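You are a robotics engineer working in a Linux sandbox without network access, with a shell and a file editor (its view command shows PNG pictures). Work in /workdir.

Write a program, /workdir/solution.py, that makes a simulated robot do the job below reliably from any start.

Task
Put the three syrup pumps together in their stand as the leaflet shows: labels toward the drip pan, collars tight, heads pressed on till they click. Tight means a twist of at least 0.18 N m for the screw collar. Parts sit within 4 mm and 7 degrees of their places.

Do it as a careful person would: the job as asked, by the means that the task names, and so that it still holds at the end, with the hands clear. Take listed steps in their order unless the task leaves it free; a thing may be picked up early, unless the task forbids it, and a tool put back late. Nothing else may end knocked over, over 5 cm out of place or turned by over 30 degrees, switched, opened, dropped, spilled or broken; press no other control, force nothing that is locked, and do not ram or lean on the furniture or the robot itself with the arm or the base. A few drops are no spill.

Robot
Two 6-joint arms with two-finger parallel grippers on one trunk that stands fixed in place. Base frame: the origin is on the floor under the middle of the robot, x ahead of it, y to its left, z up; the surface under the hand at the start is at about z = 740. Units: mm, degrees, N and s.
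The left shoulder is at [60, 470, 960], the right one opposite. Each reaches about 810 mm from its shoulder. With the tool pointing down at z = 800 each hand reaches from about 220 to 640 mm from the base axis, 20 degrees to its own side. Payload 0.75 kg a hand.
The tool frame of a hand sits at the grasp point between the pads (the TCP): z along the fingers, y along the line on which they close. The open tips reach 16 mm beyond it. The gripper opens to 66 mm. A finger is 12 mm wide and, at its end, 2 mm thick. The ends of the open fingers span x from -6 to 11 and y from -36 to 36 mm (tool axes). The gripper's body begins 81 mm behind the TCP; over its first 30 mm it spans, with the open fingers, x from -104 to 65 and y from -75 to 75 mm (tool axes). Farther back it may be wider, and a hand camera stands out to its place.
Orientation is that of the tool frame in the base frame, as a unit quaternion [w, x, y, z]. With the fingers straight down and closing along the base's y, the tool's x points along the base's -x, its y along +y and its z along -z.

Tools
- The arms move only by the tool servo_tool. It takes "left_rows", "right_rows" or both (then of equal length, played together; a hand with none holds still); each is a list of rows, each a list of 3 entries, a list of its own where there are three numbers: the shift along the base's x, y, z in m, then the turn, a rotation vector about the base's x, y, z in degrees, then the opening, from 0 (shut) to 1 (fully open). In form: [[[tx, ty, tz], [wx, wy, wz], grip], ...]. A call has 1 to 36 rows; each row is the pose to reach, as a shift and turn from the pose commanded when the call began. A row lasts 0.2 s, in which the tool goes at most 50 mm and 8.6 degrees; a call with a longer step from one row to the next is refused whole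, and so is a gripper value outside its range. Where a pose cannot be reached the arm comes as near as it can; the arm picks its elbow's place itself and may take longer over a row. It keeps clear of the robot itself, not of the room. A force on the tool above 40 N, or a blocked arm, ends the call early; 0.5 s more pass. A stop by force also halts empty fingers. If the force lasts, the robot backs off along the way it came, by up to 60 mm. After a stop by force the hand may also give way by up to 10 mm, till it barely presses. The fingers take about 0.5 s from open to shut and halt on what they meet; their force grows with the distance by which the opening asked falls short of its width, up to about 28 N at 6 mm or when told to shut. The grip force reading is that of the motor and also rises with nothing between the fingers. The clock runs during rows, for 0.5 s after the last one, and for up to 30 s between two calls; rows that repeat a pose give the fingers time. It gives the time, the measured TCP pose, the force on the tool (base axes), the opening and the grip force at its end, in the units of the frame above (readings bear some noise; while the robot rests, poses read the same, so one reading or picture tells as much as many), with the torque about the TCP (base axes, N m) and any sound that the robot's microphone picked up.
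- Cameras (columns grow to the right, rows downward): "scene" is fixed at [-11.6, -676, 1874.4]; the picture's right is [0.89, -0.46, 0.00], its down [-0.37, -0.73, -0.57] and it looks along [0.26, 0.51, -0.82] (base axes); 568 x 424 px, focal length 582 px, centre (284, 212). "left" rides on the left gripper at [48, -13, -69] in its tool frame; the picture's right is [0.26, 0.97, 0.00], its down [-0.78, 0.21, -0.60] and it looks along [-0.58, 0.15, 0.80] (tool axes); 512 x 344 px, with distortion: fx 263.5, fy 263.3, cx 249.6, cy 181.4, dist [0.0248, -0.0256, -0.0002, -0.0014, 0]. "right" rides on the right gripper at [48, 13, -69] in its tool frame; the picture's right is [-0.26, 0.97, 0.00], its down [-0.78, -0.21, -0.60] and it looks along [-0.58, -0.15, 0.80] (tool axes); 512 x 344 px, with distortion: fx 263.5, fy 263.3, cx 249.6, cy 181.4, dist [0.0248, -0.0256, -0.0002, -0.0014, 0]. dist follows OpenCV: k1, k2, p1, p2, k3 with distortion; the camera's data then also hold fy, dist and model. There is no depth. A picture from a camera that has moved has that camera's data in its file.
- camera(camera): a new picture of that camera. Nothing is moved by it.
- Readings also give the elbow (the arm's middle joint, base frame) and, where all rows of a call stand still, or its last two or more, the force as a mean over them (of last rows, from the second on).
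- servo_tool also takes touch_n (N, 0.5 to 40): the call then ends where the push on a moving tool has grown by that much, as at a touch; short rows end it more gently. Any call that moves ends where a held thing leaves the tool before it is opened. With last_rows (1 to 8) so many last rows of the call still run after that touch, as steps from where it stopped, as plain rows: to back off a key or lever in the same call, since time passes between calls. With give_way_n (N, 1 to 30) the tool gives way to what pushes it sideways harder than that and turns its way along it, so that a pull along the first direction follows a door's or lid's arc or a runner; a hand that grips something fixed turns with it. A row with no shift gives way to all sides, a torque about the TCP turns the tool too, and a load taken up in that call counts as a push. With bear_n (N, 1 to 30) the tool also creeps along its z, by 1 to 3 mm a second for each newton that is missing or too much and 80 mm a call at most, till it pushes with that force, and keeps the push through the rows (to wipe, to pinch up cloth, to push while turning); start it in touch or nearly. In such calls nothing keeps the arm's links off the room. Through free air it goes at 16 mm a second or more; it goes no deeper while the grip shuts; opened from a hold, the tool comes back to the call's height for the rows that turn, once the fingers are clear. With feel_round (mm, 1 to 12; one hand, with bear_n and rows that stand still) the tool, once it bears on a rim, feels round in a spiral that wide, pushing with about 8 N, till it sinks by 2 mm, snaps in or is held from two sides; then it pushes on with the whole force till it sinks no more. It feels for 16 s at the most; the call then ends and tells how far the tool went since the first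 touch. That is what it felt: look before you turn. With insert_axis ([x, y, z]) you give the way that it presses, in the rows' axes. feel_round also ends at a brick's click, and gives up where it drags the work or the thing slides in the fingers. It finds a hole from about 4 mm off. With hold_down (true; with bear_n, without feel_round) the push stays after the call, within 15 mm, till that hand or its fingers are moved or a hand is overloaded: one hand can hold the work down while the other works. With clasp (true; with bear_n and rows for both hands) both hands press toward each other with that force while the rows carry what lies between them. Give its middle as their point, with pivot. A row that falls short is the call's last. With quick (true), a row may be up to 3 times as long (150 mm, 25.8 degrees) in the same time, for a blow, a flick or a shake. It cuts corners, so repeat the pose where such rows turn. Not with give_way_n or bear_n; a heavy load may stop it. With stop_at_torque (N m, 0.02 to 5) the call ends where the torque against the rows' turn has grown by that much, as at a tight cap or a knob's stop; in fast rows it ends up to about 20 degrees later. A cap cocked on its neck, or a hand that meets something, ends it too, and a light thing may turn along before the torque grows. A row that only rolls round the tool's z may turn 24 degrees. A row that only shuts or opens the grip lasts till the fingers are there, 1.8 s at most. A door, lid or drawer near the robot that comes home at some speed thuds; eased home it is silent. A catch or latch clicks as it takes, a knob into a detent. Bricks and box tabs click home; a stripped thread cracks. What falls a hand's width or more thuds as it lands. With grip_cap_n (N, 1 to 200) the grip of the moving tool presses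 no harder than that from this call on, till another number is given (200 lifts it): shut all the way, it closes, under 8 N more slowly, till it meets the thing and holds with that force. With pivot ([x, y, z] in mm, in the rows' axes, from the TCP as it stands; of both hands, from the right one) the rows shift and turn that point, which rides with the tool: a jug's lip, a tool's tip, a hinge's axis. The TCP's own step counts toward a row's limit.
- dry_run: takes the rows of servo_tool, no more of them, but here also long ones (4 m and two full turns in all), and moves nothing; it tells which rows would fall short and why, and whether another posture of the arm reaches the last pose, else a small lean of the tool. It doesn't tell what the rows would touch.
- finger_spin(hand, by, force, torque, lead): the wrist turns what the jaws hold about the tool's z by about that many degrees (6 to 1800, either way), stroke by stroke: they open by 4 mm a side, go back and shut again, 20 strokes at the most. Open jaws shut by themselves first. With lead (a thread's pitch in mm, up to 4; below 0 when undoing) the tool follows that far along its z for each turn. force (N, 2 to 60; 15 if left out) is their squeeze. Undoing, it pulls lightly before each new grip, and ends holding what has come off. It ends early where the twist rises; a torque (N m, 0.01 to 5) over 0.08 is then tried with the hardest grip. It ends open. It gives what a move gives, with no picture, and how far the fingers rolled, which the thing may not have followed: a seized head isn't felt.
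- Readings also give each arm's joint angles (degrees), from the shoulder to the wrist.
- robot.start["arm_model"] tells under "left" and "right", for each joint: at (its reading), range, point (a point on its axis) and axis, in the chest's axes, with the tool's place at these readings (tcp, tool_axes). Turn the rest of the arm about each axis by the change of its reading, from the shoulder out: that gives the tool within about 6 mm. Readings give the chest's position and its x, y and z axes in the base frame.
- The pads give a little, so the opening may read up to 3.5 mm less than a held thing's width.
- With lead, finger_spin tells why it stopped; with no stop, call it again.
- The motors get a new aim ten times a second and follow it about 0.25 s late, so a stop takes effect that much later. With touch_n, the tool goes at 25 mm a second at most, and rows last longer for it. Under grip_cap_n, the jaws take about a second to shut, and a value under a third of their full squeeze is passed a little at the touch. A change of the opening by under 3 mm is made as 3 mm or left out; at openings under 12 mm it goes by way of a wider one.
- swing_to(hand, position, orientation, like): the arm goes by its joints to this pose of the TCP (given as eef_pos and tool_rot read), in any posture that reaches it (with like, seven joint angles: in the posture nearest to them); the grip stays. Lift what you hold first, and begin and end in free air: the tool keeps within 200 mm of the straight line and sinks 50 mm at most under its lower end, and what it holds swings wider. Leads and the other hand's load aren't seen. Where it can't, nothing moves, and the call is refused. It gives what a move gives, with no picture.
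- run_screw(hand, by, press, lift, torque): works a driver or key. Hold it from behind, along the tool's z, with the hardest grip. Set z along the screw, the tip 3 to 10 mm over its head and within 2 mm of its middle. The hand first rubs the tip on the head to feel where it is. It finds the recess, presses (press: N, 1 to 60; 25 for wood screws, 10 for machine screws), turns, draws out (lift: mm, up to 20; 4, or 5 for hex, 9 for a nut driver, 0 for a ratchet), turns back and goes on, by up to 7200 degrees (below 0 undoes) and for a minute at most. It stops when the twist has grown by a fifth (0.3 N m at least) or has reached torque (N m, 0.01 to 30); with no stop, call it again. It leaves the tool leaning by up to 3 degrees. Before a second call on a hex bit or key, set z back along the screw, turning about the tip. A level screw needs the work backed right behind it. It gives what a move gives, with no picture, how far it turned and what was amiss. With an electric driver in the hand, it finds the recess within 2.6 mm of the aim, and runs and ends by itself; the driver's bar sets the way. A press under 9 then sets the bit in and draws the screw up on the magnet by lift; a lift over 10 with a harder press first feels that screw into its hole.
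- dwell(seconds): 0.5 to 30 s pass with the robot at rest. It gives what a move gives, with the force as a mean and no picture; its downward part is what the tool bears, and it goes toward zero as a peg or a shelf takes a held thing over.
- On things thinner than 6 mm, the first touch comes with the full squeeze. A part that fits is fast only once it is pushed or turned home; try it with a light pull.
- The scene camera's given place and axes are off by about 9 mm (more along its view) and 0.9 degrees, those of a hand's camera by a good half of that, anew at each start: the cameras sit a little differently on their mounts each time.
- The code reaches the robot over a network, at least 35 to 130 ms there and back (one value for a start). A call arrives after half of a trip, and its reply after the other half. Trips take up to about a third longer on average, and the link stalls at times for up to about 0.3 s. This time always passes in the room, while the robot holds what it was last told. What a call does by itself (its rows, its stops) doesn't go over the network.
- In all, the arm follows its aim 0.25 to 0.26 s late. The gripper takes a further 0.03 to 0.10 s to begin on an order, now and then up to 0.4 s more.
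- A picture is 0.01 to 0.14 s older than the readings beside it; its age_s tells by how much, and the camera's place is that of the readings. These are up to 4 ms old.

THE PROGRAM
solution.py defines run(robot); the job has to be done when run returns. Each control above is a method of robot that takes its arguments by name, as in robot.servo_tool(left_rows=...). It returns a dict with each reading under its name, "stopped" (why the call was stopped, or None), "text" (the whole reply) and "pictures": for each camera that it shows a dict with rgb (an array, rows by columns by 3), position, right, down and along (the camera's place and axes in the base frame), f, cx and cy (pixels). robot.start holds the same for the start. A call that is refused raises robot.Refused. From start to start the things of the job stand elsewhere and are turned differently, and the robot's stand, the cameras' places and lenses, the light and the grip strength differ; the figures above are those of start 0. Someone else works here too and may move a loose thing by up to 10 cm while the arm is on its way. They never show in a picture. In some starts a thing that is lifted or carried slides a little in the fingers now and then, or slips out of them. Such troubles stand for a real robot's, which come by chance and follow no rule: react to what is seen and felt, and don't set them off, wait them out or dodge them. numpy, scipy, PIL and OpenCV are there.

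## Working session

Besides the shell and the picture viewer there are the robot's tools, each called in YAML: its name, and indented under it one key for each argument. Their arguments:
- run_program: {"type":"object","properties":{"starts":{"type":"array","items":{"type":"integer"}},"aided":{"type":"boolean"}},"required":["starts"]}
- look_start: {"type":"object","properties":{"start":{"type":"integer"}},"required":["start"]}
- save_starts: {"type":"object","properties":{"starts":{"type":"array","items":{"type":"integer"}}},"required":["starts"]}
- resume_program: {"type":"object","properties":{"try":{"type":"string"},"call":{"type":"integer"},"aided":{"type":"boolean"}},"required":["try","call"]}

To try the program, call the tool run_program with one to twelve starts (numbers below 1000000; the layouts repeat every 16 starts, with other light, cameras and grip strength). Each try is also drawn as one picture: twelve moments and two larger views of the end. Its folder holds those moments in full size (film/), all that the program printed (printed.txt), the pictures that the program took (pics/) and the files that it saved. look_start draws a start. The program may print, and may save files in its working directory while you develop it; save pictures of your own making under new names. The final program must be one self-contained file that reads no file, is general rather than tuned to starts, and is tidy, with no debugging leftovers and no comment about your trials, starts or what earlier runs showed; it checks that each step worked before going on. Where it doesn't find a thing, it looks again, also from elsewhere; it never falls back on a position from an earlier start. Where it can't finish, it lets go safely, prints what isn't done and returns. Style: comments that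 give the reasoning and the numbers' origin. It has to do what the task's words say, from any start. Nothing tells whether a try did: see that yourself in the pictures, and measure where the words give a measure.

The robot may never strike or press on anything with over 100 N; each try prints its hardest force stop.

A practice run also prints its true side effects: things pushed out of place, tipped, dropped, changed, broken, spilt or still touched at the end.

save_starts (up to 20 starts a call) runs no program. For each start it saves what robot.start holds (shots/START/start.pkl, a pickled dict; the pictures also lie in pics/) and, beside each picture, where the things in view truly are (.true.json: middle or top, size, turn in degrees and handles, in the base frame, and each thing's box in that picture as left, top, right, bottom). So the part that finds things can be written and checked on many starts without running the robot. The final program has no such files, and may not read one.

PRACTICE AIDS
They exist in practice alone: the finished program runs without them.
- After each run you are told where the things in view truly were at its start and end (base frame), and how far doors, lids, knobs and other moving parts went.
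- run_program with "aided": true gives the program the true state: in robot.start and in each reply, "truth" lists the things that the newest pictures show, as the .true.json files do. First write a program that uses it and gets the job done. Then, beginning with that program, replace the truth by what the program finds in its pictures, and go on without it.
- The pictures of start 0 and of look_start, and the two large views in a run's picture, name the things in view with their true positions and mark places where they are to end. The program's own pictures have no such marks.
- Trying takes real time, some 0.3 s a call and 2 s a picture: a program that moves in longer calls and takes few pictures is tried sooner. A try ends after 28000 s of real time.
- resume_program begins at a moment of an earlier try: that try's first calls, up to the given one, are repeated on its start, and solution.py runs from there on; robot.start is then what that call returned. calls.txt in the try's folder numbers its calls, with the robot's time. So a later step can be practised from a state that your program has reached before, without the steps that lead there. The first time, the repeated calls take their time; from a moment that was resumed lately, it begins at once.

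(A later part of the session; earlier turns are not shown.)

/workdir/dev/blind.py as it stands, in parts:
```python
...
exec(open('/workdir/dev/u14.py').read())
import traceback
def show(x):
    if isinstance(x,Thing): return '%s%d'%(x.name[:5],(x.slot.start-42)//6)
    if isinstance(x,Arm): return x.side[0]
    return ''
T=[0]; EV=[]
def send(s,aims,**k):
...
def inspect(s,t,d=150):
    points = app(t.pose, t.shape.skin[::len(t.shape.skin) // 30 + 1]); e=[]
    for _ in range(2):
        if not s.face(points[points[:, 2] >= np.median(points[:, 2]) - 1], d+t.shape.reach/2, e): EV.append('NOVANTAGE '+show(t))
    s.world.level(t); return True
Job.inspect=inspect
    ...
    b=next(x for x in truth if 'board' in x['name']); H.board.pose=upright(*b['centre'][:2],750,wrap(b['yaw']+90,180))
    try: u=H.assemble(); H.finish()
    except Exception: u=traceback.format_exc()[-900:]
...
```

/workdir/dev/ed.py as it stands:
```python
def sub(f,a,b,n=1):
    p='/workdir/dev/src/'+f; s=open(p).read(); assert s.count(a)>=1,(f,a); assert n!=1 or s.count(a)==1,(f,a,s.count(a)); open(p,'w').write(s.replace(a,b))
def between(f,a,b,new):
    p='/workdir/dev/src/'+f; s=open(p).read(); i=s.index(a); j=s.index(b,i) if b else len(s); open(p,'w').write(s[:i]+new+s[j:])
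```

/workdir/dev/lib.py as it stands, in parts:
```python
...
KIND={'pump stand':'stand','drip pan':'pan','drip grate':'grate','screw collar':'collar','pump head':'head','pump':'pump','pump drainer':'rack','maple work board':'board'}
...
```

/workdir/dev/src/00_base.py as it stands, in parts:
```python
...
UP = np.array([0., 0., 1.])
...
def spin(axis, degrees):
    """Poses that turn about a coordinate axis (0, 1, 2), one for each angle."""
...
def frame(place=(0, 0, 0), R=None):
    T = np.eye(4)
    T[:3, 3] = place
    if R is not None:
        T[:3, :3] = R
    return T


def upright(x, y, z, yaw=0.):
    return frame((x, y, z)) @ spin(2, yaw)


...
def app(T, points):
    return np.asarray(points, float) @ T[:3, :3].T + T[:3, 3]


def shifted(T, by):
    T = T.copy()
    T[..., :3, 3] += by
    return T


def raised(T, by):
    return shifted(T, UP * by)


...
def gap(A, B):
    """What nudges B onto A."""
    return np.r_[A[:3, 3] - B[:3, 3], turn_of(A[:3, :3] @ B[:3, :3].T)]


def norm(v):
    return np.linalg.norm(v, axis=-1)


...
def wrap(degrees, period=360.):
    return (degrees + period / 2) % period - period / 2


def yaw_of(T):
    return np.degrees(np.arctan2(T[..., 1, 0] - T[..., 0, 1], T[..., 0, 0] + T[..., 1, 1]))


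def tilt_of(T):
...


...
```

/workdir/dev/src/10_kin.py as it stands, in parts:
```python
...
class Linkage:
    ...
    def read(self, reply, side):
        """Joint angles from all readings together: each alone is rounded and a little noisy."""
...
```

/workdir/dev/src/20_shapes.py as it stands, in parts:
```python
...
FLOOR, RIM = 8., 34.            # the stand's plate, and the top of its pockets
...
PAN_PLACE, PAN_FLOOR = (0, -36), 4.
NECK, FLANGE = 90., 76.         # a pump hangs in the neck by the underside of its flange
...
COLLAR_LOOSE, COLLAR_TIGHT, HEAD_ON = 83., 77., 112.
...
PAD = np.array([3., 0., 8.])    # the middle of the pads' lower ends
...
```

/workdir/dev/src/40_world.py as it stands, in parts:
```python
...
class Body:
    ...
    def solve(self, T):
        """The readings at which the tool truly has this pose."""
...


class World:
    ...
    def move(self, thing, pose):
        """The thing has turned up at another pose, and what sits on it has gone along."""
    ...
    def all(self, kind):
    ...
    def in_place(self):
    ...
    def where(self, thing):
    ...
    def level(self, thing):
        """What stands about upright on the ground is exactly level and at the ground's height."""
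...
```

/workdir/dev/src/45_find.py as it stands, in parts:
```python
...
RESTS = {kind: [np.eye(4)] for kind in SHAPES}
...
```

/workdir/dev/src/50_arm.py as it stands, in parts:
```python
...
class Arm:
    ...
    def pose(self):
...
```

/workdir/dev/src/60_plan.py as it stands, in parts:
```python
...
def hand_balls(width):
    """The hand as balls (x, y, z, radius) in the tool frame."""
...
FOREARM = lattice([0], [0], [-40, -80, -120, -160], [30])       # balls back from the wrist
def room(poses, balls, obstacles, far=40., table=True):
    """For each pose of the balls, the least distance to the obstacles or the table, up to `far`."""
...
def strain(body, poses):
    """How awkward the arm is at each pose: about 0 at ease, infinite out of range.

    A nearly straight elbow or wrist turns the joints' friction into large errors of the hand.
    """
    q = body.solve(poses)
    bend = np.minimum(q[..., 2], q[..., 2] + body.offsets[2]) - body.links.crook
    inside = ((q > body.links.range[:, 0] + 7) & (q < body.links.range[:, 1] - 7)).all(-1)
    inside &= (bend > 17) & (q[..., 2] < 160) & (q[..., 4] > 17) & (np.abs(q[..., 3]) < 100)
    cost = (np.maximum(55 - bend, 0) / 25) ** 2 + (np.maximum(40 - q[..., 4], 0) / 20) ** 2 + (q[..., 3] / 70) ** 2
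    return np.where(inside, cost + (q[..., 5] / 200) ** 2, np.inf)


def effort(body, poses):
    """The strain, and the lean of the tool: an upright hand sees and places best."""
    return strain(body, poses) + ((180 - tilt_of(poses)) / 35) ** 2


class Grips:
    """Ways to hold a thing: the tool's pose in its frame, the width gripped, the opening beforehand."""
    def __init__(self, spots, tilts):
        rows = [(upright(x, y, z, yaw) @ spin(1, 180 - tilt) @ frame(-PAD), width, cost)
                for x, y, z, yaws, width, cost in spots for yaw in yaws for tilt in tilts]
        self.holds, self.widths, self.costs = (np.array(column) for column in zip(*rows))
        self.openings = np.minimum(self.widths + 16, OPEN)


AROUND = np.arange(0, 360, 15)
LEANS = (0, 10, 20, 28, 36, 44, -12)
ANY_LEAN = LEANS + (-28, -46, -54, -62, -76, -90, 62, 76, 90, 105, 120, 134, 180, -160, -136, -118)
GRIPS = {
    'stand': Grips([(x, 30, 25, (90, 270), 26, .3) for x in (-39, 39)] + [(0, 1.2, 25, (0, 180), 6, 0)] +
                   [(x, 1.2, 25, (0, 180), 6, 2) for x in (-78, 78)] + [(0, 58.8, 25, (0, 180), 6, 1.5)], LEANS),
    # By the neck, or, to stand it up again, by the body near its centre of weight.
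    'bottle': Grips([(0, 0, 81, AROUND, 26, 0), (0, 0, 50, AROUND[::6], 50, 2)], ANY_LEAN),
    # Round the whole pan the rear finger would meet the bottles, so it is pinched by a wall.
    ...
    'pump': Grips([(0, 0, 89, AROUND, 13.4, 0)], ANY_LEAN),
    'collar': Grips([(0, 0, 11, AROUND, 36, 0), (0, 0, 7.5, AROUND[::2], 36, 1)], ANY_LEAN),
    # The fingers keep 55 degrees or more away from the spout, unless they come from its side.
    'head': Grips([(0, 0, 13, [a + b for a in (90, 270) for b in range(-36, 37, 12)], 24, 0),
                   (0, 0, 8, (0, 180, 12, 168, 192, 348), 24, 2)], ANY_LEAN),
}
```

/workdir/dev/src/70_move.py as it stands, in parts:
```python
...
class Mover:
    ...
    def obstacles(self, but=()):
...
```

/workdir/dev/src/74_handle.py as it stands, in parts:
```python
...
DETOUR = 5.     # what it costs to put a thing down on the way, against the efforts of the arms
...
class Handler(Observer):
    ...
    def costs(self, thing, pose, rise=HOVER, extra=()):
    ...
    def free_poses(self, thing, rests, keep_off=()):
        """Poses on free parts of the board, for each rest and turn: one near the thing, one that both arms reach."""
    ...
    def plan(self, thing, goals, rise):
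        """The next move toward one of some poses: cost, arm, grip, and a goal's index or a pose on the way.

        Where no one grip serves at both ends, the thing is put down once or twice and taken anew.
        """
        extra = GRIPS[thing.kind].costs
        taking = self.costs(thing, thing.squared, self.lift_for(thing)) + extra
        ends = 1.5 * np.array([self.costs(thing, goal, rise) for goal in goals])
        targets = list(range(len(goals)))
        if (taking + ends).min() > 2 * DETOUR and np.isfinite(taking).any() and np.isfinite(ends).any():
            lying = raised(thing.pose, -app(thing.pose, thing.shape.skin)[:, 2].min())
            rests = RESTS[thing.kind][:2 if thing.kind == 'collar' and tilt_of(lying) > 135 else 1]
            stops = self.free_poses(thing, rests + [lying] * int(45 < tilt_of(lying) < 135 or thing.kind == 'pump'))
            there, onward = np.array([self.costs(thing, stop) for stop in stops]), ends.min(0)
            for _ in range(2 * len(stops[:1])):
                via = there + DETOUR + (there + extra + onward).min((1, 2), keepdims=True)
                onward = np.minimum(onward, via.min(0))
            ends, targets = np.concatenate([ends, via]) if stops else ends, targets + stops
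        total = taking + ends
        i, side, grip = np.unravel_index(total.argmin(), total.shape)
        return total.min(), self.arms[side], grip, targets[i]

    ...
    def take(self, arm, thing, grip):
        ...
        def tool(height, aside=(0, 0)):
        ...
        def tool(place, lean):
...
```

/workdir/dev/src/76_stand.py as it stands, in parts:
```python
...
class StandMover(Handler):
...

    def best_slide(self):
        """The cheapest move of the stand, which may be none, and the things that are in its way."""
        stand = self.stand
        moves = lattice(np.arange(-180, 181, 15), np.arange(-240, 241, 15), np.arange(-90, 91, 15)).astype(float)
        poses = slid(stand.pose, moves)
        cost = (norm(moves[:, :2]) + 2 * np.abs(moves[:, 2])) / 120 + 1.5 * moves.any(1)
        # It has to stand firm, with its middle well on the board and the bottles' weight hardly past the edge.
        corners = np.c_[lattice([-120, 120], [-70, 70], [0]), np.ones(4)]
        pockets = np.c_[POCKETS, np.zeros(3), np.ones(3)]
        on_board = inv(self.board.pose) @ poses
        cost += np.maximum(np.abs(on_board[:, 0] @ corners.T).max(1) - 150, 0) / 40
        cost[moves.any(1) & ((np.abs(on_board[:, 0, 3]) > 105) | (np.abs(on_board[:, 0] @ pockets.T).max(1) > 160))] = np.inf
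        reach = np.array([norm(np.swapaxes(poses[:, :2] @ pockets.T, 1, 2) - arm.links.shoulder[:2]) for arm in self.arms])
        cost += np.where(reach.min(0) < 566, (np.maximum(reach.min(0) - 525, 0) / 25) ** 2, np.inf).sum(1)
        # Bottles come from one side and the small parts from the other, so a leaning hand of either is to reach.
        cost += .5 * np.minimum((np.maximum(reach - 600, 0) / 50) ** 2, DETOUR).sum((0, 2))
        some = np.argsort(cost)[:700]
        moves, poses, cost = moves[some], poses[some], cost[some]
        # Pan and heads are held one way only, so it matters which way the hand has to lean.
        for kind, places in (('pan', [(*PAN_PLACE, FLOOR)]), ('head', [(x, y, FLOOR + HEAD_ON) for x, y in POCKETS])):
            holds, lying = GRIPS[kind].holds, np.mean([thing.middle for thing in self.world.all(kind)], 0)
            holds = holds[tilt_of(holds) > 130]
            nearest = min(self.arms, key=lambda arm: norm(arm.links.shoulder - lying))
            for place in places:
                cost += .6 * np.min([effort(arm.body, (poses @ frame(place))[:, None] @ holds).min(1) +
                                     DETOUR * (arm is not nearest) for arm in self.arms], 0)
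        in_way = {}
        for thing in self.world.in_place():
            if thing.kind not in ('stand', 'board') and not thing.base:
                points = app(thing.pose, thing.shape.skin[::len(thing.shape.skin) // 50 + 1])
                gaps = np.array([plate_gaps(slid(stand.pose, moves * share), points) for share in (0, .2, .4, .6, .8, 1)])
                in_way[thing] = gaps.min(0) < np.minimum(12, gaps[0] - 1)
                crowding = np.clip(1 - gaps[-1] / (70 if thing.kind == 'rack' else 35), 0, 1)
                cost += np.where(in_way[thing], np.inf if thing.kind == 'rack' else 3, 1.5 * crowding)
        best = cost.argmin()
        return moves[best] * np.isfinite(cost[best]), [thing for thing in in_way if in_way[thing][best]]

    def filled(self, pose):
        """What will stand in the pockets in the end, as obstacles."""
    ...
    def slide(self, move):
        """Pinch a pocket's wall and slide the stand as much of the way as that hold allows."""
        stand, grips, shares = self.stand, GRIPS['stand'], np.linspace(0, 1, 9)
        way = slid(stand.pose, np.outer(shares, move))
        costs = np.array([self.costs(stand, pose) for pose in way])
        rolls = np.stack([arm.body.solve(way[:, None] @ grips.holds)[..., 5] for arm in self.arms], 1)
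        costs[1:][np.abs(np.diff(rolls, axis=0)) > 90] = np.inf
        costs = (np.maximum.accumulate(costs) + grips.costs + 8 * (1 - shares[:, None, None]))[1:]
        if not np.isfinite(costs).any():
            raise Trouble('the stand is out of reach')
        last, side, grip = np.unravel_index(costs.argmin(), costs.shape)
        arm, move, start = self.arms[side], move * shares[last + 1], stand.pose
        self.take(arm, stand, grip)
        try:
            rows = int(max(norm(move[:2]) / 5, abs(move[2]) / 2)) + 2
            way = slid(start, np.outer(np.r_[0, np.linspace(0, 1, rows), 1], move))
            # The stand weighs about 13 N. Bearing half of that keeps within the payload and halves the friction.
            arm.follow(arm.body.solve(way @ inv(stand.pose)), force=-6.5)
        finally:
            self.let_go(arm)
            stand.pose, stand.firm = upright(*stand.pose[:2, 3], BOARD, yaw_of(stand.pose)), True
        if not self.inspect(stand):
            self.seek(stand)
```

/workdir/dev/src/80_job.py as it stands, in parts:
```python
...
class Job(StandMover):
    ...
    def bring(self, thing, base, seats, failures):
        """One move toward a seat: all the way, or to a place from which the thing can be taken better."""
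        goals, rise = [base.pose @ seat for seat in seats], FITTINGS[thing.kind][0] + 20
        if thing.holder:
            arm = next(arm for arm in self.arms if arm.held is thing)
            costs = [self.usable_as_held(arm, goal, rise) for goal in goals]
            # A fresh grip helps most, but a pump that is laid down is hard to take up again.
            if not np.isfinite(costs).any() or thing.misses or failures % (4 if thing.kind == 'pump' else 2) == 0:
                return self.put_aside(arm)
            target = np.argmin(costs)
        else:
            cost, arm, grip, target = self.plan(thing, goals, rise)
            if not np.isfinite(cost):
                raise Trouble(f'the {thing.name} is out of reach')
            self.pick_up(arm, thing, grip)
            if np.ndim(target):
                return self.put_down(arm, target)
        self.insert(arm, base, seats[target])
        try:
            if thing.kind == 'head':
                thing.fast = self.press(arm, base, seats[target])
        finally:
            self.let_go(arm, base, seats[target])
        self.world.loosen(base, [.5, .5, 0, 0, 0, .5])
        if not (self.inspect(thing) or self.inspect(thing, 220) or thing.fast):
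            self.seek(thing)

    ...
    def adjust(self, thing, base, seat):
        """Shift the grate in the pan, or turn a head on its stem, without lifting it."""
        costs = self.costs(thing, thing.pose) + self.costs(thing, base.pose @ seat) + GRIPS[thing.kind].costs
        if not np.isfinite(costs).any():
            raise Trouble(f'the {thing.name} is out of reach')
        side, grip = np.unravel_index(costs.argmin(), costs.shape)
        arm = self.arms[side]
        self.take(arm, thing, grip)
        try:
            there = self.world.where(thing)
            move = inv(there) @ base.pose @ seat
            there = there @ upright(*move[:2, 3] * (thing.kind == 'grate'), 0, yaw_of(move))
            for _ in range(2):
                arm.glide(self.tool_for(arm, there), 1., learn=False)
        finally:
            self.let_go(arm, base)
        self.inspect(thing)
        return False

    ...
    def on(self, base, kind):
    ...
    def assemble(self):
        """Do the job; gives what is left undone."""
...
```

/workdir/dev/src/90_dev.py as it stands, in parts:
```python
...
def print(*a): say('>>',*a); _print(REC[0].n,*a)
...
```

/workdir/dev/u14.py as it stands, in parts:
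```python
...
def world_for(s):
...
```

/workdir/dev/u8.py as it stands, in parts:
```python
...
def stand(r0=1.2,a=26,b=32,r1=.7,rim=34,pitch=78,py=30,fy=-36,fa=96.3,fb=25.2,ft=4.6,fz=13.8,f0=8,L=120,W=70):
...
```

```bash
cd /workdir/dev; python - <<'E'
exec(open('ed.py').read())
sub('60_plan.py',"""    'collar': Grips([(0, 0, 11, AROUND, 36, 0), (0, 0, 7.5, AROUND[::2], 36, 1)], ANY_LEAN),
    # The fingers keep 55 degrees or more away from the spout, unless they come from its side.
    'head': Grips([(0, 0, 13, [a + b for a in (90, 270) for b in range(-36, 37, 12)], 24, 0),
                   (0, 0, 8, (0, 180, 12, 168, 192, 348), 24, 2)], ANY_LEAN),
""","""    # The highest grips are for a part beside the board, whose edge would stop the fingertips.
    'collar': Grips([(0, 0, 11, AROUND, 36, 0), (0, 0, 7.5, AROUND[::2], 36, 1), (0, 0, 18, AROUND[::2], 36, 3)], ANY_LEAN),
    # The fingers keep 55 degrees or more away from the spout, unless they come from its side.
    'head': Grips([(0, 0, 13, [a + b for a in (90, 270) for b in range(-36, 37, 12)], 24, 0),
                   (0, 0, 18.5, [a + b for a in (90, 270) for b in (-24, 0, 24)], 24, 3),
                   (0, 0, 8, (0, 180, 12, 168, 192, 348), 24, 2)], ANY_LEAN),
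""")
s=open('blind.py').read()
s=s.replace("    s.world.level(t); return True","    s.world.level(t); t.misses=0; return True")
s=s.replace("    try: u=H.assemble()","""    for kind in ('collar','head','rack','honey'):
        X=[x for x in truth if KIND.get(x['name'])==kind or kind=='honey' and kind in x['name']]; TT=w.all(kind)
        for t,x in zip(TT,X):
            if x.get('tilt',0)>3:
                P=upright(*x['centre'][:2],750,x['yaw'])@(RESTS['head'][1] if x['tilt']>60 else np.eye(4))
            else: P=upright(*x['centre'][:2],round(x['foot_top_z'][0],-1),x['yaw'])@frame((0,20*(kind=='head'),0))
            if kind=='rack' and not t.lost: continue
            w.move(t,P)
    try: u=H.assemble()""")
s=s.replace("import traceback","import traceback\n_p=print; SAID=set()\ndef print(*a,**k):\n    m=' '.join(map(str,a))\n    if m not in SAID: _p(m,flush=True)\n    SAID.add(m)")
open('blind.py','w').write(s)
E
cat > u17.py <<'E'
import sys; sys.argv=['x','8']
exec(open('/workdir/dev/blind.py').read())
pan=w.all('pan')[0]; print(H.stand.pose[:3,3],yaw_of(H.stand.pose),pan.pose[:3,3],yaw_of(pan.pose))
print(H.costs(pan,pan.squared).min(1))
for turn in (0,180):
    g=H.stand.pose@upright(*PAN_PLACE,FLOOR,turn); print(H.costs(pan,g,26).min(1),[effort(a.body,g@GRIPS['pan'].holds).min() for a in H.arms])
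    for t in w.in_place():
        r=room(g@GRIPS['pan'].holds,hand_balls(18),[(t.shape,t.pose)],15)
        if r.max()<15: print(t.name,t.pose[:3,3],r.max())
E
python u17.py
```

```text
8 t=946 cpu=30 [] l:stand0 t10 l:honey5 t10 l:musta6 t0 l:molas7 t0 l:pan3 t12 l:grate4 t11 r:pump14 t28 r:pump11 t10 r:pump8 t0 r:colla9 t28 r:colla12 t10 r:colla15 t0 r:head10 t36 r:head13 t10 r:head16 t0
[384.11   9.32 750.  ] 69.67143752514305 [417.86  -3.19 758.  ] -110.32856247485697
[inf inf]
[inf inf] [np.float64(0.23868695346034885), np.float64(0.06472832065420024)]
stand [384.11   9.32 750.  ] 3.4609391788935175
pan [417.86  -3.19 758.  ] 3.840000000000032
grate [417.86  -3.19 762.  ] -3.340000000000032
[inf inf] [np.float64(0.23868695346034885), np.float64(0.06472832065420023)]
```

```bash
cd /workdir/dev; sed "s/for kind in ('collar','head','rack','honey'):/for kind in ():/" blind.py > blind0.py; sed 's/blind.py/blind0.py/' u17.py > u18.py; python u18.py; (timeout 550 python blind.py 0 1 2 3 4 5 6 7 > /tmp/a.txt 2>&1 &  timeout 550 python blind.py 9 10 11 13 14 15 > /tmp/b.txt 2>&1; wait); cat /tmp/a.txt /tmp/b.txt
```

```text
trying again: the pan is out of reach
8 t=425 cpu=38 ['pan', 'grate', 'molasses pump', 'mustard pump', 'honey pump', 'molasses collar', 'mustard collar', 'honey collar', 'molasses head', 'mustard head', 'honey head'] l:stand0 t0 l:honey5 t10 l:musta6 t0 l:molas7 t0
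[398.51  10.2  750.  ] 54.75228466257331 [430.05 290.07 749.96] 89.86170507329119
[0.4 inf]
[ inf 1.18] [np.float64(0.6860483318066976), np.float64(0.0837284350881429)]
stand [398.51  10.2  750.  ] 3.4609391788934905
[ inf 1.18] [np.float64(0.6860483318066976), np.float64(0.08372843508814289)]
0 t=935 cpu=29 [] l:stand0 t0 l:honey5 t0 l:musta6 t0 l:molas7 t0 l:pan3 t0 l:grate4 t1 r:pump14 t20 r:pump11 t20 r:pump8 t28 r:colla9 t10 r:colla15 t20 r:colla12 t28 l:head10 t9 r:head13 t28 r:head16 t35
1 t=990 cpu=35 [] l:stand0 t9 l:molas7 t0 l:musta6 t0 l:honey5 t10 l:pan3 t0 l:grate4 t0 r:pump14 t28 r:pump11 t20 r:pump8 t10 r:colla9 t28 r:colla12 t20 r:colla15 t10 r:head13 t28 r:head10 t10 (down) l:head10 t9 r:head16 t10
trying again: the head is out of reach
2 t=1218 cpu=51 ['honey head'] l:stand0 t0 l:honey5 t20 l:musta6 t0 l:molas7 t0 l:pan3 t9 l:grate4 t10 r:pump14 t36 r:pump11 t20 r:pump8 t10 r:colla12 t28 r:colla9 t20 r:colla15 t0 l:head13 t36 r:head16 t10
3 t=903 cpu=32 [] r:stand0 t9 l:molas7 t27 l:musta6 t10 l:honey5 t10 l:pan3 t0 l:grate4 t0 r:pump14 t20 r:pump11 t10 r:pump8 t0 r:colla9 t19 r:colla12 t0 r:colla15 t0 r:head10 t28 r:head13 t10 r:head16 t12
4 t=1043 cpu=31 [] l:stand0 t10 l:stand0 t0 l:honey5 t20 l:musta6 t0 l:molas7 t1 l:pan3 t9 l:grate4 t10 (down) l:grate4 t10 r:pump14 t36 r:pump11 t28 r:pump8 t20 r:colla9 t36 r:colla12 t20 r:colla15 t10 r:head10 t46 r:head13 t27 r:head16 t10
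5 t=971 cpu=34 [] l:stand0 t20 l:stand0 t0 l:honey5 t20 l:musta6 t0 l:molas7 t0 l:pan3 t10 l:grate4 t9 r:pump14 t28 r:pump11 t20 r:pump8 t10 r:colla9 t28 r:colla12 t10 r:colla15 t0 r:head10 t28 r:head13 t10 r:head16 t0
6 t=1002 cpu=33 [] l:stand0 t0 l:molas7 t20 l:musta6 t0 l:honey5 t0 l:pan3 t0 l:grate4 t0 r:pump14 t35 r:pump11 t20 r:pump8 t0 r:colla9 t28 r:colla12 t20 r:colla15 t0 r:head10 t28 (down) l:head10 t19 r:head13 t11 r:head16 t0
7 t=928 cpu=32 [] l:stand0 t19 l:honey5 t20 l:musta6 t10 l:molas7 t0 l:pan3 t9 l:grate4 t9 r:pump14 t20 r:pump11 t10 r:pump8 t0 r:colla9 t20 r:colla12 t0 r:colla15 t0 r:head10 t28 r:head13 t0 r:head16 t12
9 t=977 cpu=35 [] r:head13 t0 (down) r:stand0 t20 l:honey5 t19 l:musta6 t0 l:molas7 t0 l:pan3 t9 l:grate4 t9 r:pump14 t28 r:pump11 t19 r:pump8 t9 r:colla12 t28 r:colla15 t9 r:colla9 t0 r:head10 t28 r:head13 t11 r:head16 t0
10 t=946 cpu=30 [] l:stand0 t20 l:honey5 t20 l:musta6 t0 l:molas7 t0 l:pan3 t9 l:grate4 t9 r:pump14 t28 r:pump11 t20 r:pump8 t10 r:colla9 t27 r:colla12 t20 r:colla15 t10 l:head10 t28 r:head13 t20 r:head16 t10
11 t=1034 cpu=32 [] l:stand0 t19 l:stand0 t0 l:honey5 t20 l:musta6 t9 l:molas7 t0 l:pan3 t9 l:grate4 t19 r:pump8 t36 r:pump11 t20 r:pump14 t10 r:colla9 t36 r:colla12 t20 r:colla15 t0 r:head10 t0 (down) r:head10 t35 r:head13 t12 r:head16 t0
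13 t=973 cpu=34 [] l:stand0 t0 l:honey5 t10 l:musta6 t0 l:molas7 t0 l:pan3 t0 l:grate4 t0 r:pump14 t27 r:pump11 t35 r:pump8 t44 l:colla9 t20 r:colla12 t28 r:colla15 t44 l:head10 t10 l:head13 t28 r:head16 t0 (down) l:head16 t9
14 t=931 cpu=29 [] l:stand0 t0 l:honey5 t20 l:musta6 t10 l:molas7 t0 l:pan3 t0 l:grate4 t9 r:pump14 t20 r:pump11 t20 r:pump8 t10 r:colla9 t20 r:colla12 t10 r:colla15 t10 r:head10 t20 r:head13 t10 r:head16 t46
15 t=943 cpu=32 [] l:stand0 t0 l:honey5 t0 l:musta6 t0 l:molas7 t0 l:pan3 t9 l:grate4 t0 r:pump14 t28 r:pump11 t20 r:pump8 t10 r:colla9 t28 r:colla12 t20 r:colla15 t10 r:head10 t28 r:head13 t20 r:head16 t10
```

```bash
cd /workdir/dev; cat > u19.py <<'E'
import sys; sys.argv=['x','2']
exec(open('/workdir/dev/blind.py').read())
print(H.stand.pose[:3,3],yaw_of(H.stand.pose),H.board.pose[:3,3])
for t in w.things: print(t.name,t.pose[:3,3],round(yaw_of(t.pose)))
t=w.all('head')[0]; print(H.costs(t,t.squared).min(1))
p=H.on(w.all('honey')[0],'pump'); g=p.pose@frame(UP*(HEAD_ON-NECK+FLANGE)); print(H.costs(t,g,30).min(1),[effort(a.body,g@GRIPS['head'].holds).min() for a in H.arms])
stops=H.free_poses(t,RESTS['head'][:1])
for s in stops: print(s[:3,3],round(yaw_of(s)),H.costs(t,s).min(1))
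E
python u19.py
```

```text
trying again: the head is out of reach
2 t=1218 cpu=44 ['honey head'] l:stand0 t0 l:honey5 t20 l:musta6 t0 l:molas7 t0 l:pan3 t9 l:grate4 t10 r:pump14 t36 r:pump11 t20 r:pump8 t10 r:colla12 t28 r:colla9 t20 r:colla15 t0 l:head13 t36 r:head16 t10
[403.86  35.84 750.  ] 90.39321034522554 [480. 120. 750.]
stand [403.86  35.84 750.  ] 90
board [480. 120. 750.] 0
rack [ 576.1  -151.15  750.08] 89
pan [439.86  36.08 758.  ] 90
grate [439.86  36.08 762.  ] -90
honey [374.4  -42.37 758.  ] 90
mustard [373.87  35.63 758.  ] 90
molasses [373.33 113.63 758.  ] 90
pump [374.4  -42.37 772.  ] 90
collar [373.87  35.63 835.02] 90
head [624.95 -26.6  750.  ] -86
pump [373.87  35.63 772.  ] 90
collar [373.33 113.63 835.02] 90
head [373.33 113.63 870.  ] 90
pump [373.33 113.63 772.  ] 90
collar [374.4  -42.37 835.02] 90
head [373.87  35.63 870.  ] 90
[inf inf]
[0.58 0.09] [np.float64(0.4488538077207138), np.float64(0.030754500426885965)]
[540.   19.9 750. ] 0 [1.68  inf]
[ 480.  -130.1  750. ] 0 [ inf 0.09]
[530.05  17.23 750.  ] 30 [1.1 inf]
[ 470.05 -132.77  750.  ] 30 [ inf 0.16]
[522.77   9.95 750.  ] 60 [1.42  inf]
[ 462.77 -140.05  750.  ] 60 [ inf 0.15]
[520.1   0.  750. ] 90 [ inf 1.59]
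[ 460.1 -150.   750. ] 90 [ inf 0.07]
[522.77  -9.95 750.  ] 120 [ inf 1.04]
[ 462.77 -159.95  750.  ] 120 [ inf 0.06]
[530.05 -17.23 750.  ] 150 [ inf 1.06]
[ 470.05 -167.23  750.  ] 150 [ inf 0.06]
[510.  -19.9 750. ] 180 [2.11 1.05]
[ 480.  -169.9  750. ] 180 [ inf 0.09]
[549.95 -17.23 750.  ] -150 [2.74  inf]
[ 489.95 -167.23  750.  ] -150 [ inf 0.22]
[557.23  -9.95 750.  ] -120 [2.78  inf]
[ 497.23 -159.95  750.  ] -120 [ inf 0.13]
[559.9  -0.  750. ] -90 [2.43 2.14]
[ 499.9 -150.   750. ] -90 [ inf 0.14]
[557.23   9.95 750.  ] -60 [ inf 2.07]
[ 497.23 -140.05  750.  ] -60 [ inf 0.16]
[549.95  17.23 750.  ] -30 [ inf 1.96]
[ 489.95 -132.77  750.  ] -30 [ inf 0.16]
```

```bash
cd /workdir/dev; cat > u19.py <<'E'
import sys; sys.argv=['x']
exec(open('/workdir/dev/blind.py').read())
H,views,truth=world_for(2); w=H.world
b=next(x for x in truth if 'board' in x['name']); H.board.pose=upright(*b['centre'][:2],750,wrap(b['yaw']+90,180))
print([(x['centre'],x['yaw'],x['foot_top_z']) for x in truth if 'head' in x['name']])
t=max(w.all('head'),key=lambda t:t.pose[0,3]); print(t.pose[:3,3])
for P in (t.pose,upright(624.95,-26.6,750,-86)):
  t.pose=P; print(H.costs(t,P).min(1))
  G=GRIPS['head']
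  for a in H.arms:
    e=effort(a.body,P@G.holds)+.5*strain(a.body,raised(P@G.holds,45))
    for i in np.argsort(e)[:6]:
        if np.isfinite(e[i]): print(a.side,'e %.1f tilt %.0f'%(e[i],180-tilt_of(P@G.holds[i])),[(k,round(r,1)) for k,r in [(next((x.name for x in w.things if x.pose is p),'easel'),room((P@G.holds[i])[None],hand_balls(40),[(s,p)],15,table=False)[0]) for s,p in H.obstacles([t])] if r<8])
E
python u19.py
```

```text
[([605.0, -28.0, 761.0], -86.0, [750.0, 772.0]), ([355.0, -133.0, 761.0], 92.0, [750.0, 772.0]), ([418.0, -286.0, 752.0], 118.0, [740.0, 763.0])]
[631.5  -33.48 750.01]
[inf inf]
```

```bash
cd /workdir/dev; cat >> u19.py <<'E'
a=H.arms[1]; print(a.links.lengths,a.links.range,a.links.crook,a.body.errors[:9])
for lean in (36,40,44,50,54,60):
  for yaw in (306,90+36,90-36,270-36):
    T=P@upright(0,0,13,yaw)@spin(1,180-lean)@frame(-PAD); q=a.body.solve(T)
    if norm(gap(a.body.tool(q),T))<30: print(lean,yaw,q,norm(gap(a.body.tool(q),T)).round(),strain(a.body,T))
    T=P@upright(0,0,13,yaw)@spin(1,180+lean)@frame(-PAD); q=a.body.solve(T)
    if norm(gap(a.body.tool(q),T))<30: print(-lean,yaw,q,norm(gap(a.body.tool(q),T)).round(),strain(a.body,T))
E
python u19.py
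```

```text
[([605.0, -28.0, 761.0], -86.0, [750.0, 772.0]), ([355.0, -133.0, 761.0], 92.0, [750.0, 772.0]), ([418.0, -286.0, 752.0], 118.0, [740.0, 763.0])]
[631.5  -33.48 750.01]
[inf inf]
[305.87 300.06 199.75] [[-175.  175.]
 [-104.   70.]
 [   2.  178.]
 [-175.  175.]
 [-105.  126.]
 [-175.  175.]] 11.213927236851838 [-0.32  0.15  0.25 -0.58 -0.38 -2.94  4.18 -0.05  3.  ]
-36 306 [ 38.31  69.49  36.01   2.49  38.4  179.75] 0.0 inf
36 126 [38.32 71.33 31.57  2.37 41.01 -0.09] 0.0 inf
-40 306 [ 38.27  66.47  44.06   3.29  29.39 178.94] 0.0 inf
40 126 [38.28 67.54 41.06  3.11 31.31 -0.85] 0.0 inf
-44 306 [ 38.23  64.58  50.03   4.64  21.33 177.59] 0.0 inf
44 126 [38.24 65.26 47.74  4.33 22.94 -2.08] 0.0 inf
-50 306 [ 38.17  63.06  56.71  10.18  10.26 172.04] 0.0 inf
50 126 [38.19 63.35 55.08  9.   11.58 -6.75] 0.0 inf
-54 306 [ 38.14  62.71  60.06  32.67   3.64 149.55] 0.0 inf
54 126 [ 38.15  62.8   58.76  24.22   4.7  -21.98] 0.0 inf
-60 306 [ 38.09  62.99  63.75 165.22   7.68  17.01] 0.0 inf
60 126 [  38.1    62.82   62.88  162.87    6.68 -160.62] 0.0 inf
```

```bash
cd /workdir/dev; python - <<'E'
exec(open('ed.py').read())
between('60_plan.py',"    inside = ((q > body","def effort","""    spare = np.minimum(q - body.links.range[:, 0], body.links.range[:, 1] - q).min(-1)
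    inside = (spare > 2.5) & (bend > 17) & (q[..., 2] < 160) & (q[..., 4] > 15) & (np.abs(q[..., 3]) < 100)
    cost = (np.maximum(55 - bend, 0) / 25) ** 2 + (np.maximum(40 - q[..., 4], 0) / 20) ** 2 + (q[..., 3] / 70) ** 2
    return np.where(inside, cost + (q[..., 5] / 200) ** 2 + (np.maximum(9 - spare, 0) / 4) ** 2, np.inf)


""")
sub('76_stand.py',"""            holds = holds[tilt_of(holds) > 130]
            nearest = min(self.arms, key=lambda arm: norm(arm.links.shoulder - lying))
            for place in places:
                cost += .6 * np.min([effort(arm.body, (poses @ frame(place))[:, None] @ holds).min(1) +
                                     DETOUR * (arm is not nearest) for arm in self.arms], 0)
""","""            nearest = min(self.arms, key=lambda arm: norm(arm.links.shoulder - lying))
            for place in places:
                tools = frame(place) @ holds[tilt_of(holds) > 130]
                tools = tools[room(tools, hand_balls(20), self.filled(np.eye(4))[::3], table=False) > 3]
                cost += np.min([.6 * effort(arm.body, poses[:, None] @ tools).min(1) +
                                DETOUR * (arm is not nearest) * (1.5 if kind == 'pan' else .6) for arm in self.arms], 0)
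""")
E
(timeout 550 python blind.py 0 1 2 3 4 5 6 7 > /tmp/a.txt 2>&1 &  (python blind0.py 8; timeout 550 python blind.py 8 9 10 11 13 14 15) > /tmp/b.txt 2>&1; wait); cat /tmp/a.txt /tmp/b.txt
```

```text
0 t=935 cpu=30 [] l:stand0 t0 l:honey5 t0 l:musta6 t0 l:molas7 t0 l:pan3 t0 l:grate4 t1 r:pump14 t20 r:pump11 t20 r:pump8 t28 r:colla9 t10 r:colla15 t20 r:colla12 t28 l:head10 t9 r:head13 t28 r:head16 t35
1 t=990 cpu=34 [] l:stand0 t9 l:molas7 t0 l:musta6 t0 l:honey5 t10 l:pan3 t0 l:grate4 t0 r:pump14 t28 r:pump11 t20 r:pump8 t10 r:colla9 t28 r:colla12 t20 r:colla15 t10 r:head13 t28 r:head10 t10 (down) l:head10 t9 r:head16 t10
trying again: the head is out of reach
2 t=1218 cpu=50 ['honey head'] l:stand0 t0 l:honey5 t20 l:musta6 t0 l:molas7 t0 l:pan3 t9 l:grate4 t10 r:pump14 t36 r:pump11 t20 r:pump8 t10 r:colla12 t28 r:colla9 t20 r:colla15 t0 l:head13 t36 r:head16 t10
3 t=903 cpu=28 [] r:stand0 t9 l:molas7 t27 l:musta6 t10 l:honey5 t10 l:pan3 t0 l:grate4 t0 r:pump14 t20 r:pump11 t10 r:pump8 t0 r:colla9 t19 r:colla12 t0 r:colla15 t0 r:head10 t28 r:head13 t10 r:head16 t12
4 t=1043 cpu=29 [] l:stand0 t10 l:stand0 t0 l:honey5 t20 l:musta6 t0 l:molas7 t1 l:pan3 t9 l:grate4 t10 (down) l:grate4 t10 r:pump14 t36 r:pump11 t28 r:pump8 t20 r:colla9 t36 r:colla12 t20 r:colla15 t10 r:head10 t46 r:head13 t27 r:head16 t10
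5 t=1094 cpu=37 [] l:stand0 t20 l:stand0 t0 l:stand0 t0 l:stand0 t0 l:stand0 t0 l:molas7 t19 l:musta6 t9 l:honey5 t0 l:pan3 t0 l:grate4 t10 r:pump14 t36 r:pump11 t20 r:pump8 t10 r:colla9 t36 r:colla12 t20 r:colla15 t10 r:head10 t0 (down) r:head10 t45 r:head13 t28 r:head16 t0
6 t=955 cpu=32 [] l:stand0 t0 l:molas7 t20 l:musta6 t0 l:honey5 t0 l:pan3 t0 l:grate4 t0 r:pump14 t35 r:pump11 t20 r:pump8 t0 r:colla9 t28 r:colla12 t20 r:colla15 t0 l:head10 t46 r:head13 t12 r:head16 t0
7 t=928 cpu=30 [] l:stand0 t19 l:honey5 t20 l:musta6 t10 l:molas7 t0 l:pan3 t9 l:grate4 t9 r:pump14 t20 r:pump11 t10 r:pump8 t0 r:colla9 t20 r:colla12 t0 r:colla15 t0 r:head10 t28 r:head13 t0 r:head16 t12
8 t=945 cpu=30 [] l:stand0 t10 l:honey5 t10 l:musta6 t0 l:molas7 t0 l:pan3 t12 l:grate4 t11 r:pump14 t28 r:pump11 t10 r:pump8 t0 r:colla12 t27 r:colla9 t9 r:colla15 t0 r:head10 t35 r:head16 t11 r:head13 t0
8 t=946 cpu=30 [] l:stand0 t10 l:honey5 t10 l:musta6 t0 l:molas7 t0 l:pan3 t12 l:grate4 t11 r:pump14 t28 r:pump11 t10 r:pump8 t0 r:colla9 t28 r:colla12 t10 r:colla15 t0 r:head10 t36 r:head13 t10 r:head16 t0
9 t=977 cpu=38 [] r:head13 t0 (down) r:stand0 t20 l:honey5 t19 l:musta6 t0 l:molas7 t0 l:pan3 t9 l:grate4 t9 r:pump14 t28 r:pump11 t19 r:pump8 t9 r:colla12 t28 r:colla15 t9 r:colla9 t0 r:head10 t28 r:head13 t11 r:head16 t0
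10 t=946 cpu=29 [] l:stand0 t20 l:honey5 t20 l:musta6 t0 l:molas7 t0 l:pan3 t9 l:grate4 t9 r:pump14 t28 r:pump11 t20 r:pump8 t10 r:colla9 t27 r:colla12 t20 r:colla15 t10 l:head10 t28 r:head13 t20 r:head16 t10
11 t=1035 cpu=30 [] l:stand0 t19 l:stand0 t0 l:honey5 t20 l:musta6 t9 l:molas7 t0 l:pan3 t9 l:grate4 t19 r:pump8 t36 r:pump11 t20 r:pump14 t10 r:colla9 t36 r:colla12 t20 r:colla15 t0 r:head10 t0 (down) r:head10 t35 r:head13 t20 r:head16 t0
13 t=967 cpu=30 [] l:stand0 t0 l:honey5 t10 l:musta6 t0 l:molas7 t0 l:pan3 t0 l:grate4 t0 r:pump14 t27 r:pump11 t35 r:pump8 t44 l:colla9 t20 r:colla12 t28 r:colla15 t44 l:head10 t10 l:head13 t28 r:head16 t0 (down) l:head16 t9
14 t=931 cpu=28 [] l:stand0 t0 l:honey5 t20 l:musta6 t10 l:molas7 t0 l:pan3 t0 l:grate4 t9 r:pump14 t20 r:pump11 t20 r:pump8 t10 r:colla9 t20 r:colla12 t10 r:colla15 t10 r:head10 t20 r:head13 t10 r:head16 t46
15 t=943 cpu=31 [] l:stand0 t0 l:honey5 t0 l:musta6 t0 l:molas7 t0 l:pan3 t9 l:grate4 t0 r:pump14 t28 r:pump11 t20 r:pump8 t10 r:colla9 t28 r:colla12 t20 r:colla15 t10 r:head10 t28 r:head13 t20 r:head16 t20
```

```bash
cd /workdir/dev; cat > u19.py <<'E'
import sys; sys.argv=['x']
exec(open('/workdir/dev/blind.py').read())
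print=_p
H,views,truth=world_for(2); w=H.world
b=next(x for x in truth if 'board' in x['name']); H.board.pose=upright(*b['centre'][:2],750,wrap(b['yaw']+90,180))
t=max(w.all('head'),key=lambda t:t.pose[0,3])
for P in (t.pose,upright(624.95,-26.6,750,-86)):
  t.pose=P; print(H.costs(t,P).min(1))
  G=GRIPS['head']
  for a in H.arms:
    e=effort(a.body,P@G.holds)+.5*strain(a.body,raised(P@G.holds,45))
    for i in np.argsort(e)[:6]:
        T=P@G.holds[i]; q=a.body.solve(T); fa=shifted(spin(2,q[0])@spin(1,q[1]+q[2]),app(T,-UP*a.links.lengths[2]))
        if np.isfinite(e[i]): print(a.side,'e %.1f tilt %.0f'%(e[i],180-tilt_of(T)),[(k,round(r,1),round(r2,1)) for k,r,r2 in [(next((x.name for x in w.things if x.pose is p),'easel'),room(T[None],hand_balls(40),[(s,p)],15,table=False)[0],room(fa[None],FOREARM,[(s,p)],15,table=False)[0]) for s,p in H.obstacles([t])] if min(r,r2)<8])
E
python u19.py
cat > u20.py <<'E'
import sys; sys.argv=['x']
exec(open('/workdir/dev/blind.py').read())
print=_p
H,views,truth=world_for(5); w=H.world
b=next(x for x in truth if 'board' in x['name']); H.board.pose=upright(*b['centre'][:2],750,wrap(b['yaw']+90,180))
for i in range(6):
    m,iw=H.best_slide(); print(H.stand.pose[:3,3],yaw_of(H.stand.pose),m,[t.name for t in iw])
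    if not m.any(): break
    H.slide(m)
E
python u20.py
```

```text
[inf inf]
right e 4.6 tilt 44 [('board', np.float64(4.8), np.float64(15.0)), ('rack', np.float64(-18.9), np.float64(15.0)), ('pump', np.float64(-23.1), np.float64(15.0))]
right e 4.6 tilt 44 [('rack', np.float64(-13.4), np.float64(15.0)), ('pump', np.float64(2.7), np.float64(15.0)), ('pump', np.float64(-15.2), np.float64(15.0))]
right e 5.0 tilt 46 [('rack', np.float64(-17.6), np.float64(15.0)), ('pump', np.float64(-1.4), np.float64(15.0)), ('pump', np.float64(-13.2), np.float64(15.0))]
right e 5.1 tilt 44 [('board', np.float64(4.8), np.float64(15.0)), ('rack', np.float64(-18.9), np.float64(15.0)), ('pump', np.float64(3.1), np.float64(15.0)), ('pump', np.float64(-13.6), np.float64(15.0))]
right e 5.4 tilt 46 [('board', np.float64(4.9), np.float64(15.0)), ('rack', np.float64(-16.0), np.float64(15.0)), ('pump', np.float64(1.6), np.float64(15.0)), ('pump', np.float64(-13.2), np.float64(15.0))]
right e 7.1 tilt 54 [('board', np.float64(-6.5), np.float64(15.0)), ('rack', np.float64(-18.8), np.float64(15.0)), ('pump', np.float64(-13.5), np.float64(15.0))]
[inf inf]
right e 4.4 tilt 44 [('rack', np.float64(-13.4), np.float64(15.0)), ('pump', np.float64(6.3), np.float64(15.0)), ('pump', np.float64(-15.2), np.float64(15.0))]
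right e 4.4 tilt 44 [('board', np.float64(4.8), np.float64(15.0)), ('rack', np.float64(-19.0), np.float64(15.0)), ('pump', np.float64(-15.4), np.float64(15.0))]
right e 4.9 tilt 46 [('rack', np.float64(-17.5), np.float64(15.0)), ('pump', np.float64(2.9), np.float64(15.0)), ('pump', np.float64(-16.0), np.float64(15.0))]
right e 4.9 tilt 44 [('board', np.float64(4.8), np.float64(15.0)), ('rack', np.float64(-18.9), np.float64(15.0)), ('pump', np.float64(6.7), np.float64(15.0)), ('pump', np.float64(-18.7), np.float64(15.0))]
right e 5.3 tilt 46 [('board', np.float64(4.9), np.float64(15.0)), ('rack', np.float64(-14.8), np.float64(15.0)), ('pump', np.float64(5.3), np.float64(15.0)), ('pump', np.float64(-16.0), np.float64(15.0))]
right e 7.0 tilt 54 [('board', np.float64(-6.6), np.float64(15.0)), ('rack', np.float64(-18.8), np.float64(15.0)), ('pump', np.float64(-11.4), np.float64(15.0))]
[517.48  28.89 750.07] -42.76909133504913 [-135.    0.  -45.] []
[386.93  23.19 750.  ] -87.56424921896692 [  0.  15. -15.] []
[390.18  33.67 750.  ] -102.55575970363613 [-15.   0.   0.] []
[378.33  29.08 750.  ] -102.54713735777587 [ 0.  0. 15.] []
[381.46  24.51 750.  ] -87.53876777608767 [  0.  15. -15.] []
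[384.68  34.97 750.  ] -102.53010069799046 [0. 0. 0.] []
```

```bash
cd /workdir/dev; python - <<'E'
exec(open('ed.py').read())
sub('60_plan.py',"""        rows = [(upright(x, y, z, yaw) @ spin(1, 180 - tilt) @ frame(-PAD), width, cost)
                for x, y, z, yaws, width, cost in spots for yaw in yaws for tilt in tilts]
""","""        rows = [(frame((x, y, z)) @ spin(1, sum(roll)) @ spin(2, yaw) @ spin(1, 180 - tilt) @ frame(-PAD), width, cost)
                for x, y, z, yaws, width, cost, *roll in spots for yaw in yaws for tilt in tilts]
""")
sub('60_plan.py',"""                   (0, 0, 8, (0, 180, 12, 168, 192, 348), 24, 2)], ANY_LEAN),
""","""                   (0, 0, 8, (0, 180, 12, 168, 192, 348), 24, 2)] +
                  [(0, -35, 17, (90, 270), 5.4, FETCH, roll) for roll in range(-36, 37, 12)], ANY_LEAN),
""")
sub('60_plan.py',"""AROUND = np.arange(0, 360, 15)
""","""FETCH = 5       # the cost of a grip that serves to fetch a part from afar, but not to fit it
AROUND = np.arange(0, 360, 15)
""")
sub('74_handle.py',"""        ends = 1.5 * np.array([self.costs(thing, goal, rise) for goal in goals])
""","""        ends = np.where(extra < FETCH, 1.5 * np.array([self.costs(thing, goal, rise) for goal in goals]), np.inf)
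""")
sub('80_job.py',"""            # A fresh grip helps most, but a pump that is laid down is hard to take up again.
            if not np.isfinite(costs).any() or thing.misses or failures % (4 if thing.kind == 'pump' else 2) == 0:
""","""            # A fresh grip helps most, but a pump that is laid down is hard to take up again.
            patience = {'pump': 4, 'head': 1}.get(thing.kind, 2)
            if not np.isfinite(costs).any() or thing.misses or failures % patience == 0:
""")
sub('80_job.py',"self.costs(thing, base.pose @ seat) + GRIPS[thing.kind].costs\n","self.costs(thing, base.pose @ seat) + GRIPS[thing.kind].costs\n        costs[:, GRIPS[thing.kind].costs >= FETCH] = np.inf\n")
sub('76_stand.py',"""    def best_slide(self):""","""    slides = 0

    def best_slide(self):""")
sub('76_stand.py',"/ 120 + 1.5 * moves.any(1)","/ 120 + (1.5 + 2 * self.slides) * moves.any(1)")
sub('76_stand.py',"np.where(reach.min(0) < 566, ","np.where(reach.min(0) < np.where(moves.any(1), 562, 574)[:, None], ")
sub('76_stand.py',"""        self.take(arm, stand, grip)
""","""        self.take(arm, stand, grip)
        self.slides += 1
""")
sub('76_stand.py',"""            holds, lying = GRIPS[kind].holds, np.mean(""","""            holds = GRIPS[kind].holds[GRIPS[kind].costs < 2]
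            lying = np.mean(""")
E
(timeout 550 python blind.py 2 5 > /tmp/a.txt 2>&1 &  (timeout 550 python blind.py 4 11) > /tmp/b.txt 2>&1; wait); cat /tmp/a.txt /tmp/b.txt
```

```text
trying again: the head is out of reach
2 t=1218 cpu=31 ['honey head'] l:stand0 t0 l:honey5 t20 l:musta6 t0 l:molas7 t0 l:pan3 t9 l:grate4 t10 r:pump14 t36 r:pump11 t20 r:pump8 t10 r:colla12 t28 r:colla9 t20 r:colla15 t0 l:head13 t36 r:head16 t10
5 t=969 cpu=20 [] l:stand0 t20 l:stand0 t0 l:honey5 t20 l:musta6 t0 l:molas7 t0 l:pan3 t10 l:grate4 t9 r:pump14 t28 r:pump11 t20 r:pump8 t10 r:colla9 t28 r:colla12 t10 r:colla15 t0 r:head10 t28 r:head13 t10 r:head16 t0
4 t=1043 cpu=19 [] l:stand0 t10 l:stand0 t0 l:honey5 t20 l:musta6 t0 l:molas7 t1 l:pan3 t9 l:grate4 t10 (down) l:grate4 t10 r:pump14 t36 r:pump11 t28 r:pump8 t20 r:colla9 t36 r:colla12 t20 r:colla15 t10 r:head10 t46 r:head13 t27 r:head16 t10
11 t=1035 cpu=20 [] l:stand0 t19 l:stand0 t0 l:honey5 t20 l:musta6 t9 l:molas7 t0 l:pan3 t9 l:grate4 t19 r:pump8 t36 r:pump11 t20 r:pump14 t10 r:colla9 t36 r:colla12 t20 r:colla15 t0 r:head10 t0 (down) r:head10 t35 r:head13 t20 r:head16 t0
```

```bash
cd /workdir/dev; cat > u19.py <<'E'
import sys; sys.argv=['x']
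exec(open('/workdir/dev/blind.py').read())
print=_p
H,views,truth=world_for(2); w=H.world
b=next(x for x in truth if 'board' in x['name']); H.board.pose=upright(*b['centre'][:2],750,wrap(b['yaw']+90,180))
t=max(w.all('head'),key=lambda t:t.pose[0,3])
for p in w.all('pump'): p.lost=True
for P in (t.pose,upright(624.95,-26.6,750,-86)):
  t.pose=P; print(H.costs(t,P).min(1))
  G=GRIPS['head']
  for a in H.arms:
    e=effort(a.body,P@G.holds)+.5*strain(a.body,raised(P@G.holds,45)); e[G.costs<5]=np.inf
    for i in np.argsort(e)[:8]:
        T=P@G.holds[i]; q=a.body.solve(T); fa=shifted(spin(2,q[0])@spin(1,q[1]+q[2]),app(T,-UP*a.links.lengths[2]))
        if np.isfinite(e[i]): print(a.side,'e %.1f tilt %.0f'%(e[i],180-tilt_of(T)),q,[(k,round(r,1),round(r2,1)) for k,r,r2 in [(next((x.name for x in w.things if x.pose is p),'easel'),room(T[None],hand_balls(22),[(s,p)],15,table=False)[0],room(fa[None],FOREARM,[(s,p)],15,table=False)[0]) for s,p in H.obstacles([t])] if min(r,r2)<8])
E
python u19.py
```

```text
[inf inf]
right e 1.9 tilt 36 [39.02 60.95 52.22  2.92 30.52 42.73] [('board', np.float64(4.0), np.float64(15.0)), ('rack', np.float64(-19.0), np.float64(15.0))]
right e 2.4 tilt 38 [ 43.72  62.55  49.49 -25.19  35.42  63.84] [('board', np.float64(6.1), np.float64(15.0)), ('rack', np.float64(-5.7), np.float64(15.0))]
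right e 2.4 tilt 41 [34.14 62.25 51.64 34.06 33.47 16.95] [('board', np.float64(2.7), np.float64(15.0)), ('rack', np.float64(-16.2), np.float64(15.0))]
right e 2.5 tilt 36 [  39.43   60.31   54.07    2.52   29.3  -136.62] [('board', np.float64(4.1), np.float64(15.0)), ('rack', np.float64(-16.5), np.float64(15.0))]
right e 3.1 tilt 42 [ 41.03  58.67  59.86 -15.89  20.04  61.65] [('board', np.float64(3.9), np.float64(15.0)), ('rack', np.float64(-13.8), np.float64(15.0))]
right e 3.1 tilt 45 [ 45.51  61.02  56.46 -46.03  29.32  84.57] [('board', np.float64(6.2), np.float64(15.0)), ('rack', np.float64(-2.7), np.float64(15.0))]
right e 3.3 tilt 44 [36.16 58.85 60.73 33.86 19.97 17.23] [('board', np.float64(2.5), np.float64(15.0)), ('rack', np.float64(-18.7), np.float64(15.0))]
right e 3.5 tilt 47 [ 46.32  60.89  58.72 -53.67  28.34 -87.37] [('board', np.float64(6.3), np.float64(15.0)), ('rack', np.float64(-3.5), np.float64(15.0))]
[inf inf]
right e 1.8 tilt 36 [39.79 60.7  52.73  2.88 30.24 42.8 ] [('board', np.float64(4.0), np.float64(15.0)), ('rack', np.float64(-19.0), np.float64(15.0))]
right e 2.3 tilt 38 [ 44.5   62.3   50.   -25.41  35.2   64.14] [('board', np.float64(6.1), np.float64(15.0)), ('rack', np.float64(-3.6), np.float64(15.0))]
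right e 2.3 tilt 41 [34.9  61.99 52.18 34.27 33.2  16.72] [('board', np.float64(2.6), np.float64(15.0)), ('rack', np.float64(-16.2), np.float64(15.0))]
right e 2.4 tilt 36 [  40.2    60.08   54.55    2.46   29.03 -136.53] [('board', np.float64(4.1), np.float64(15.0)), ('rack', np.float64(-16.5), np.float64(15.0))]
right e 3.1 tilt 42 [ 41.81  58.48  60.28 -16.2   19.83  61.99] [('board', np.float64(3.9), np.float64(15.0)), ('rack', np.float64(-9.4), np.float64(15.0))]
right e 3.1 tilt 45 [ 46.3   60.82  56.88 -46.38  29.2   85.01] [('board', np.float64(6.1), np.float64(15.0)), ('rack', np.float64(-2.1), np.float64(15.0))]
right e 3.4 tilt 44 [36.93 58.65 61.16 34.15 19.75 16.95] [('board', np.float64(2.4), np.float64(15.0)), ('rack', np.float64(-18.6), np.float64(15.0))]
right e 3.5 tilt 47 [ 47.1   60.71  59.12 -54.05  28.26 -86.91] [('board', np.float64(6.3), np.float64(15.0)), ('rack', np.float64(-2.0), np.float64(15.0))]
```

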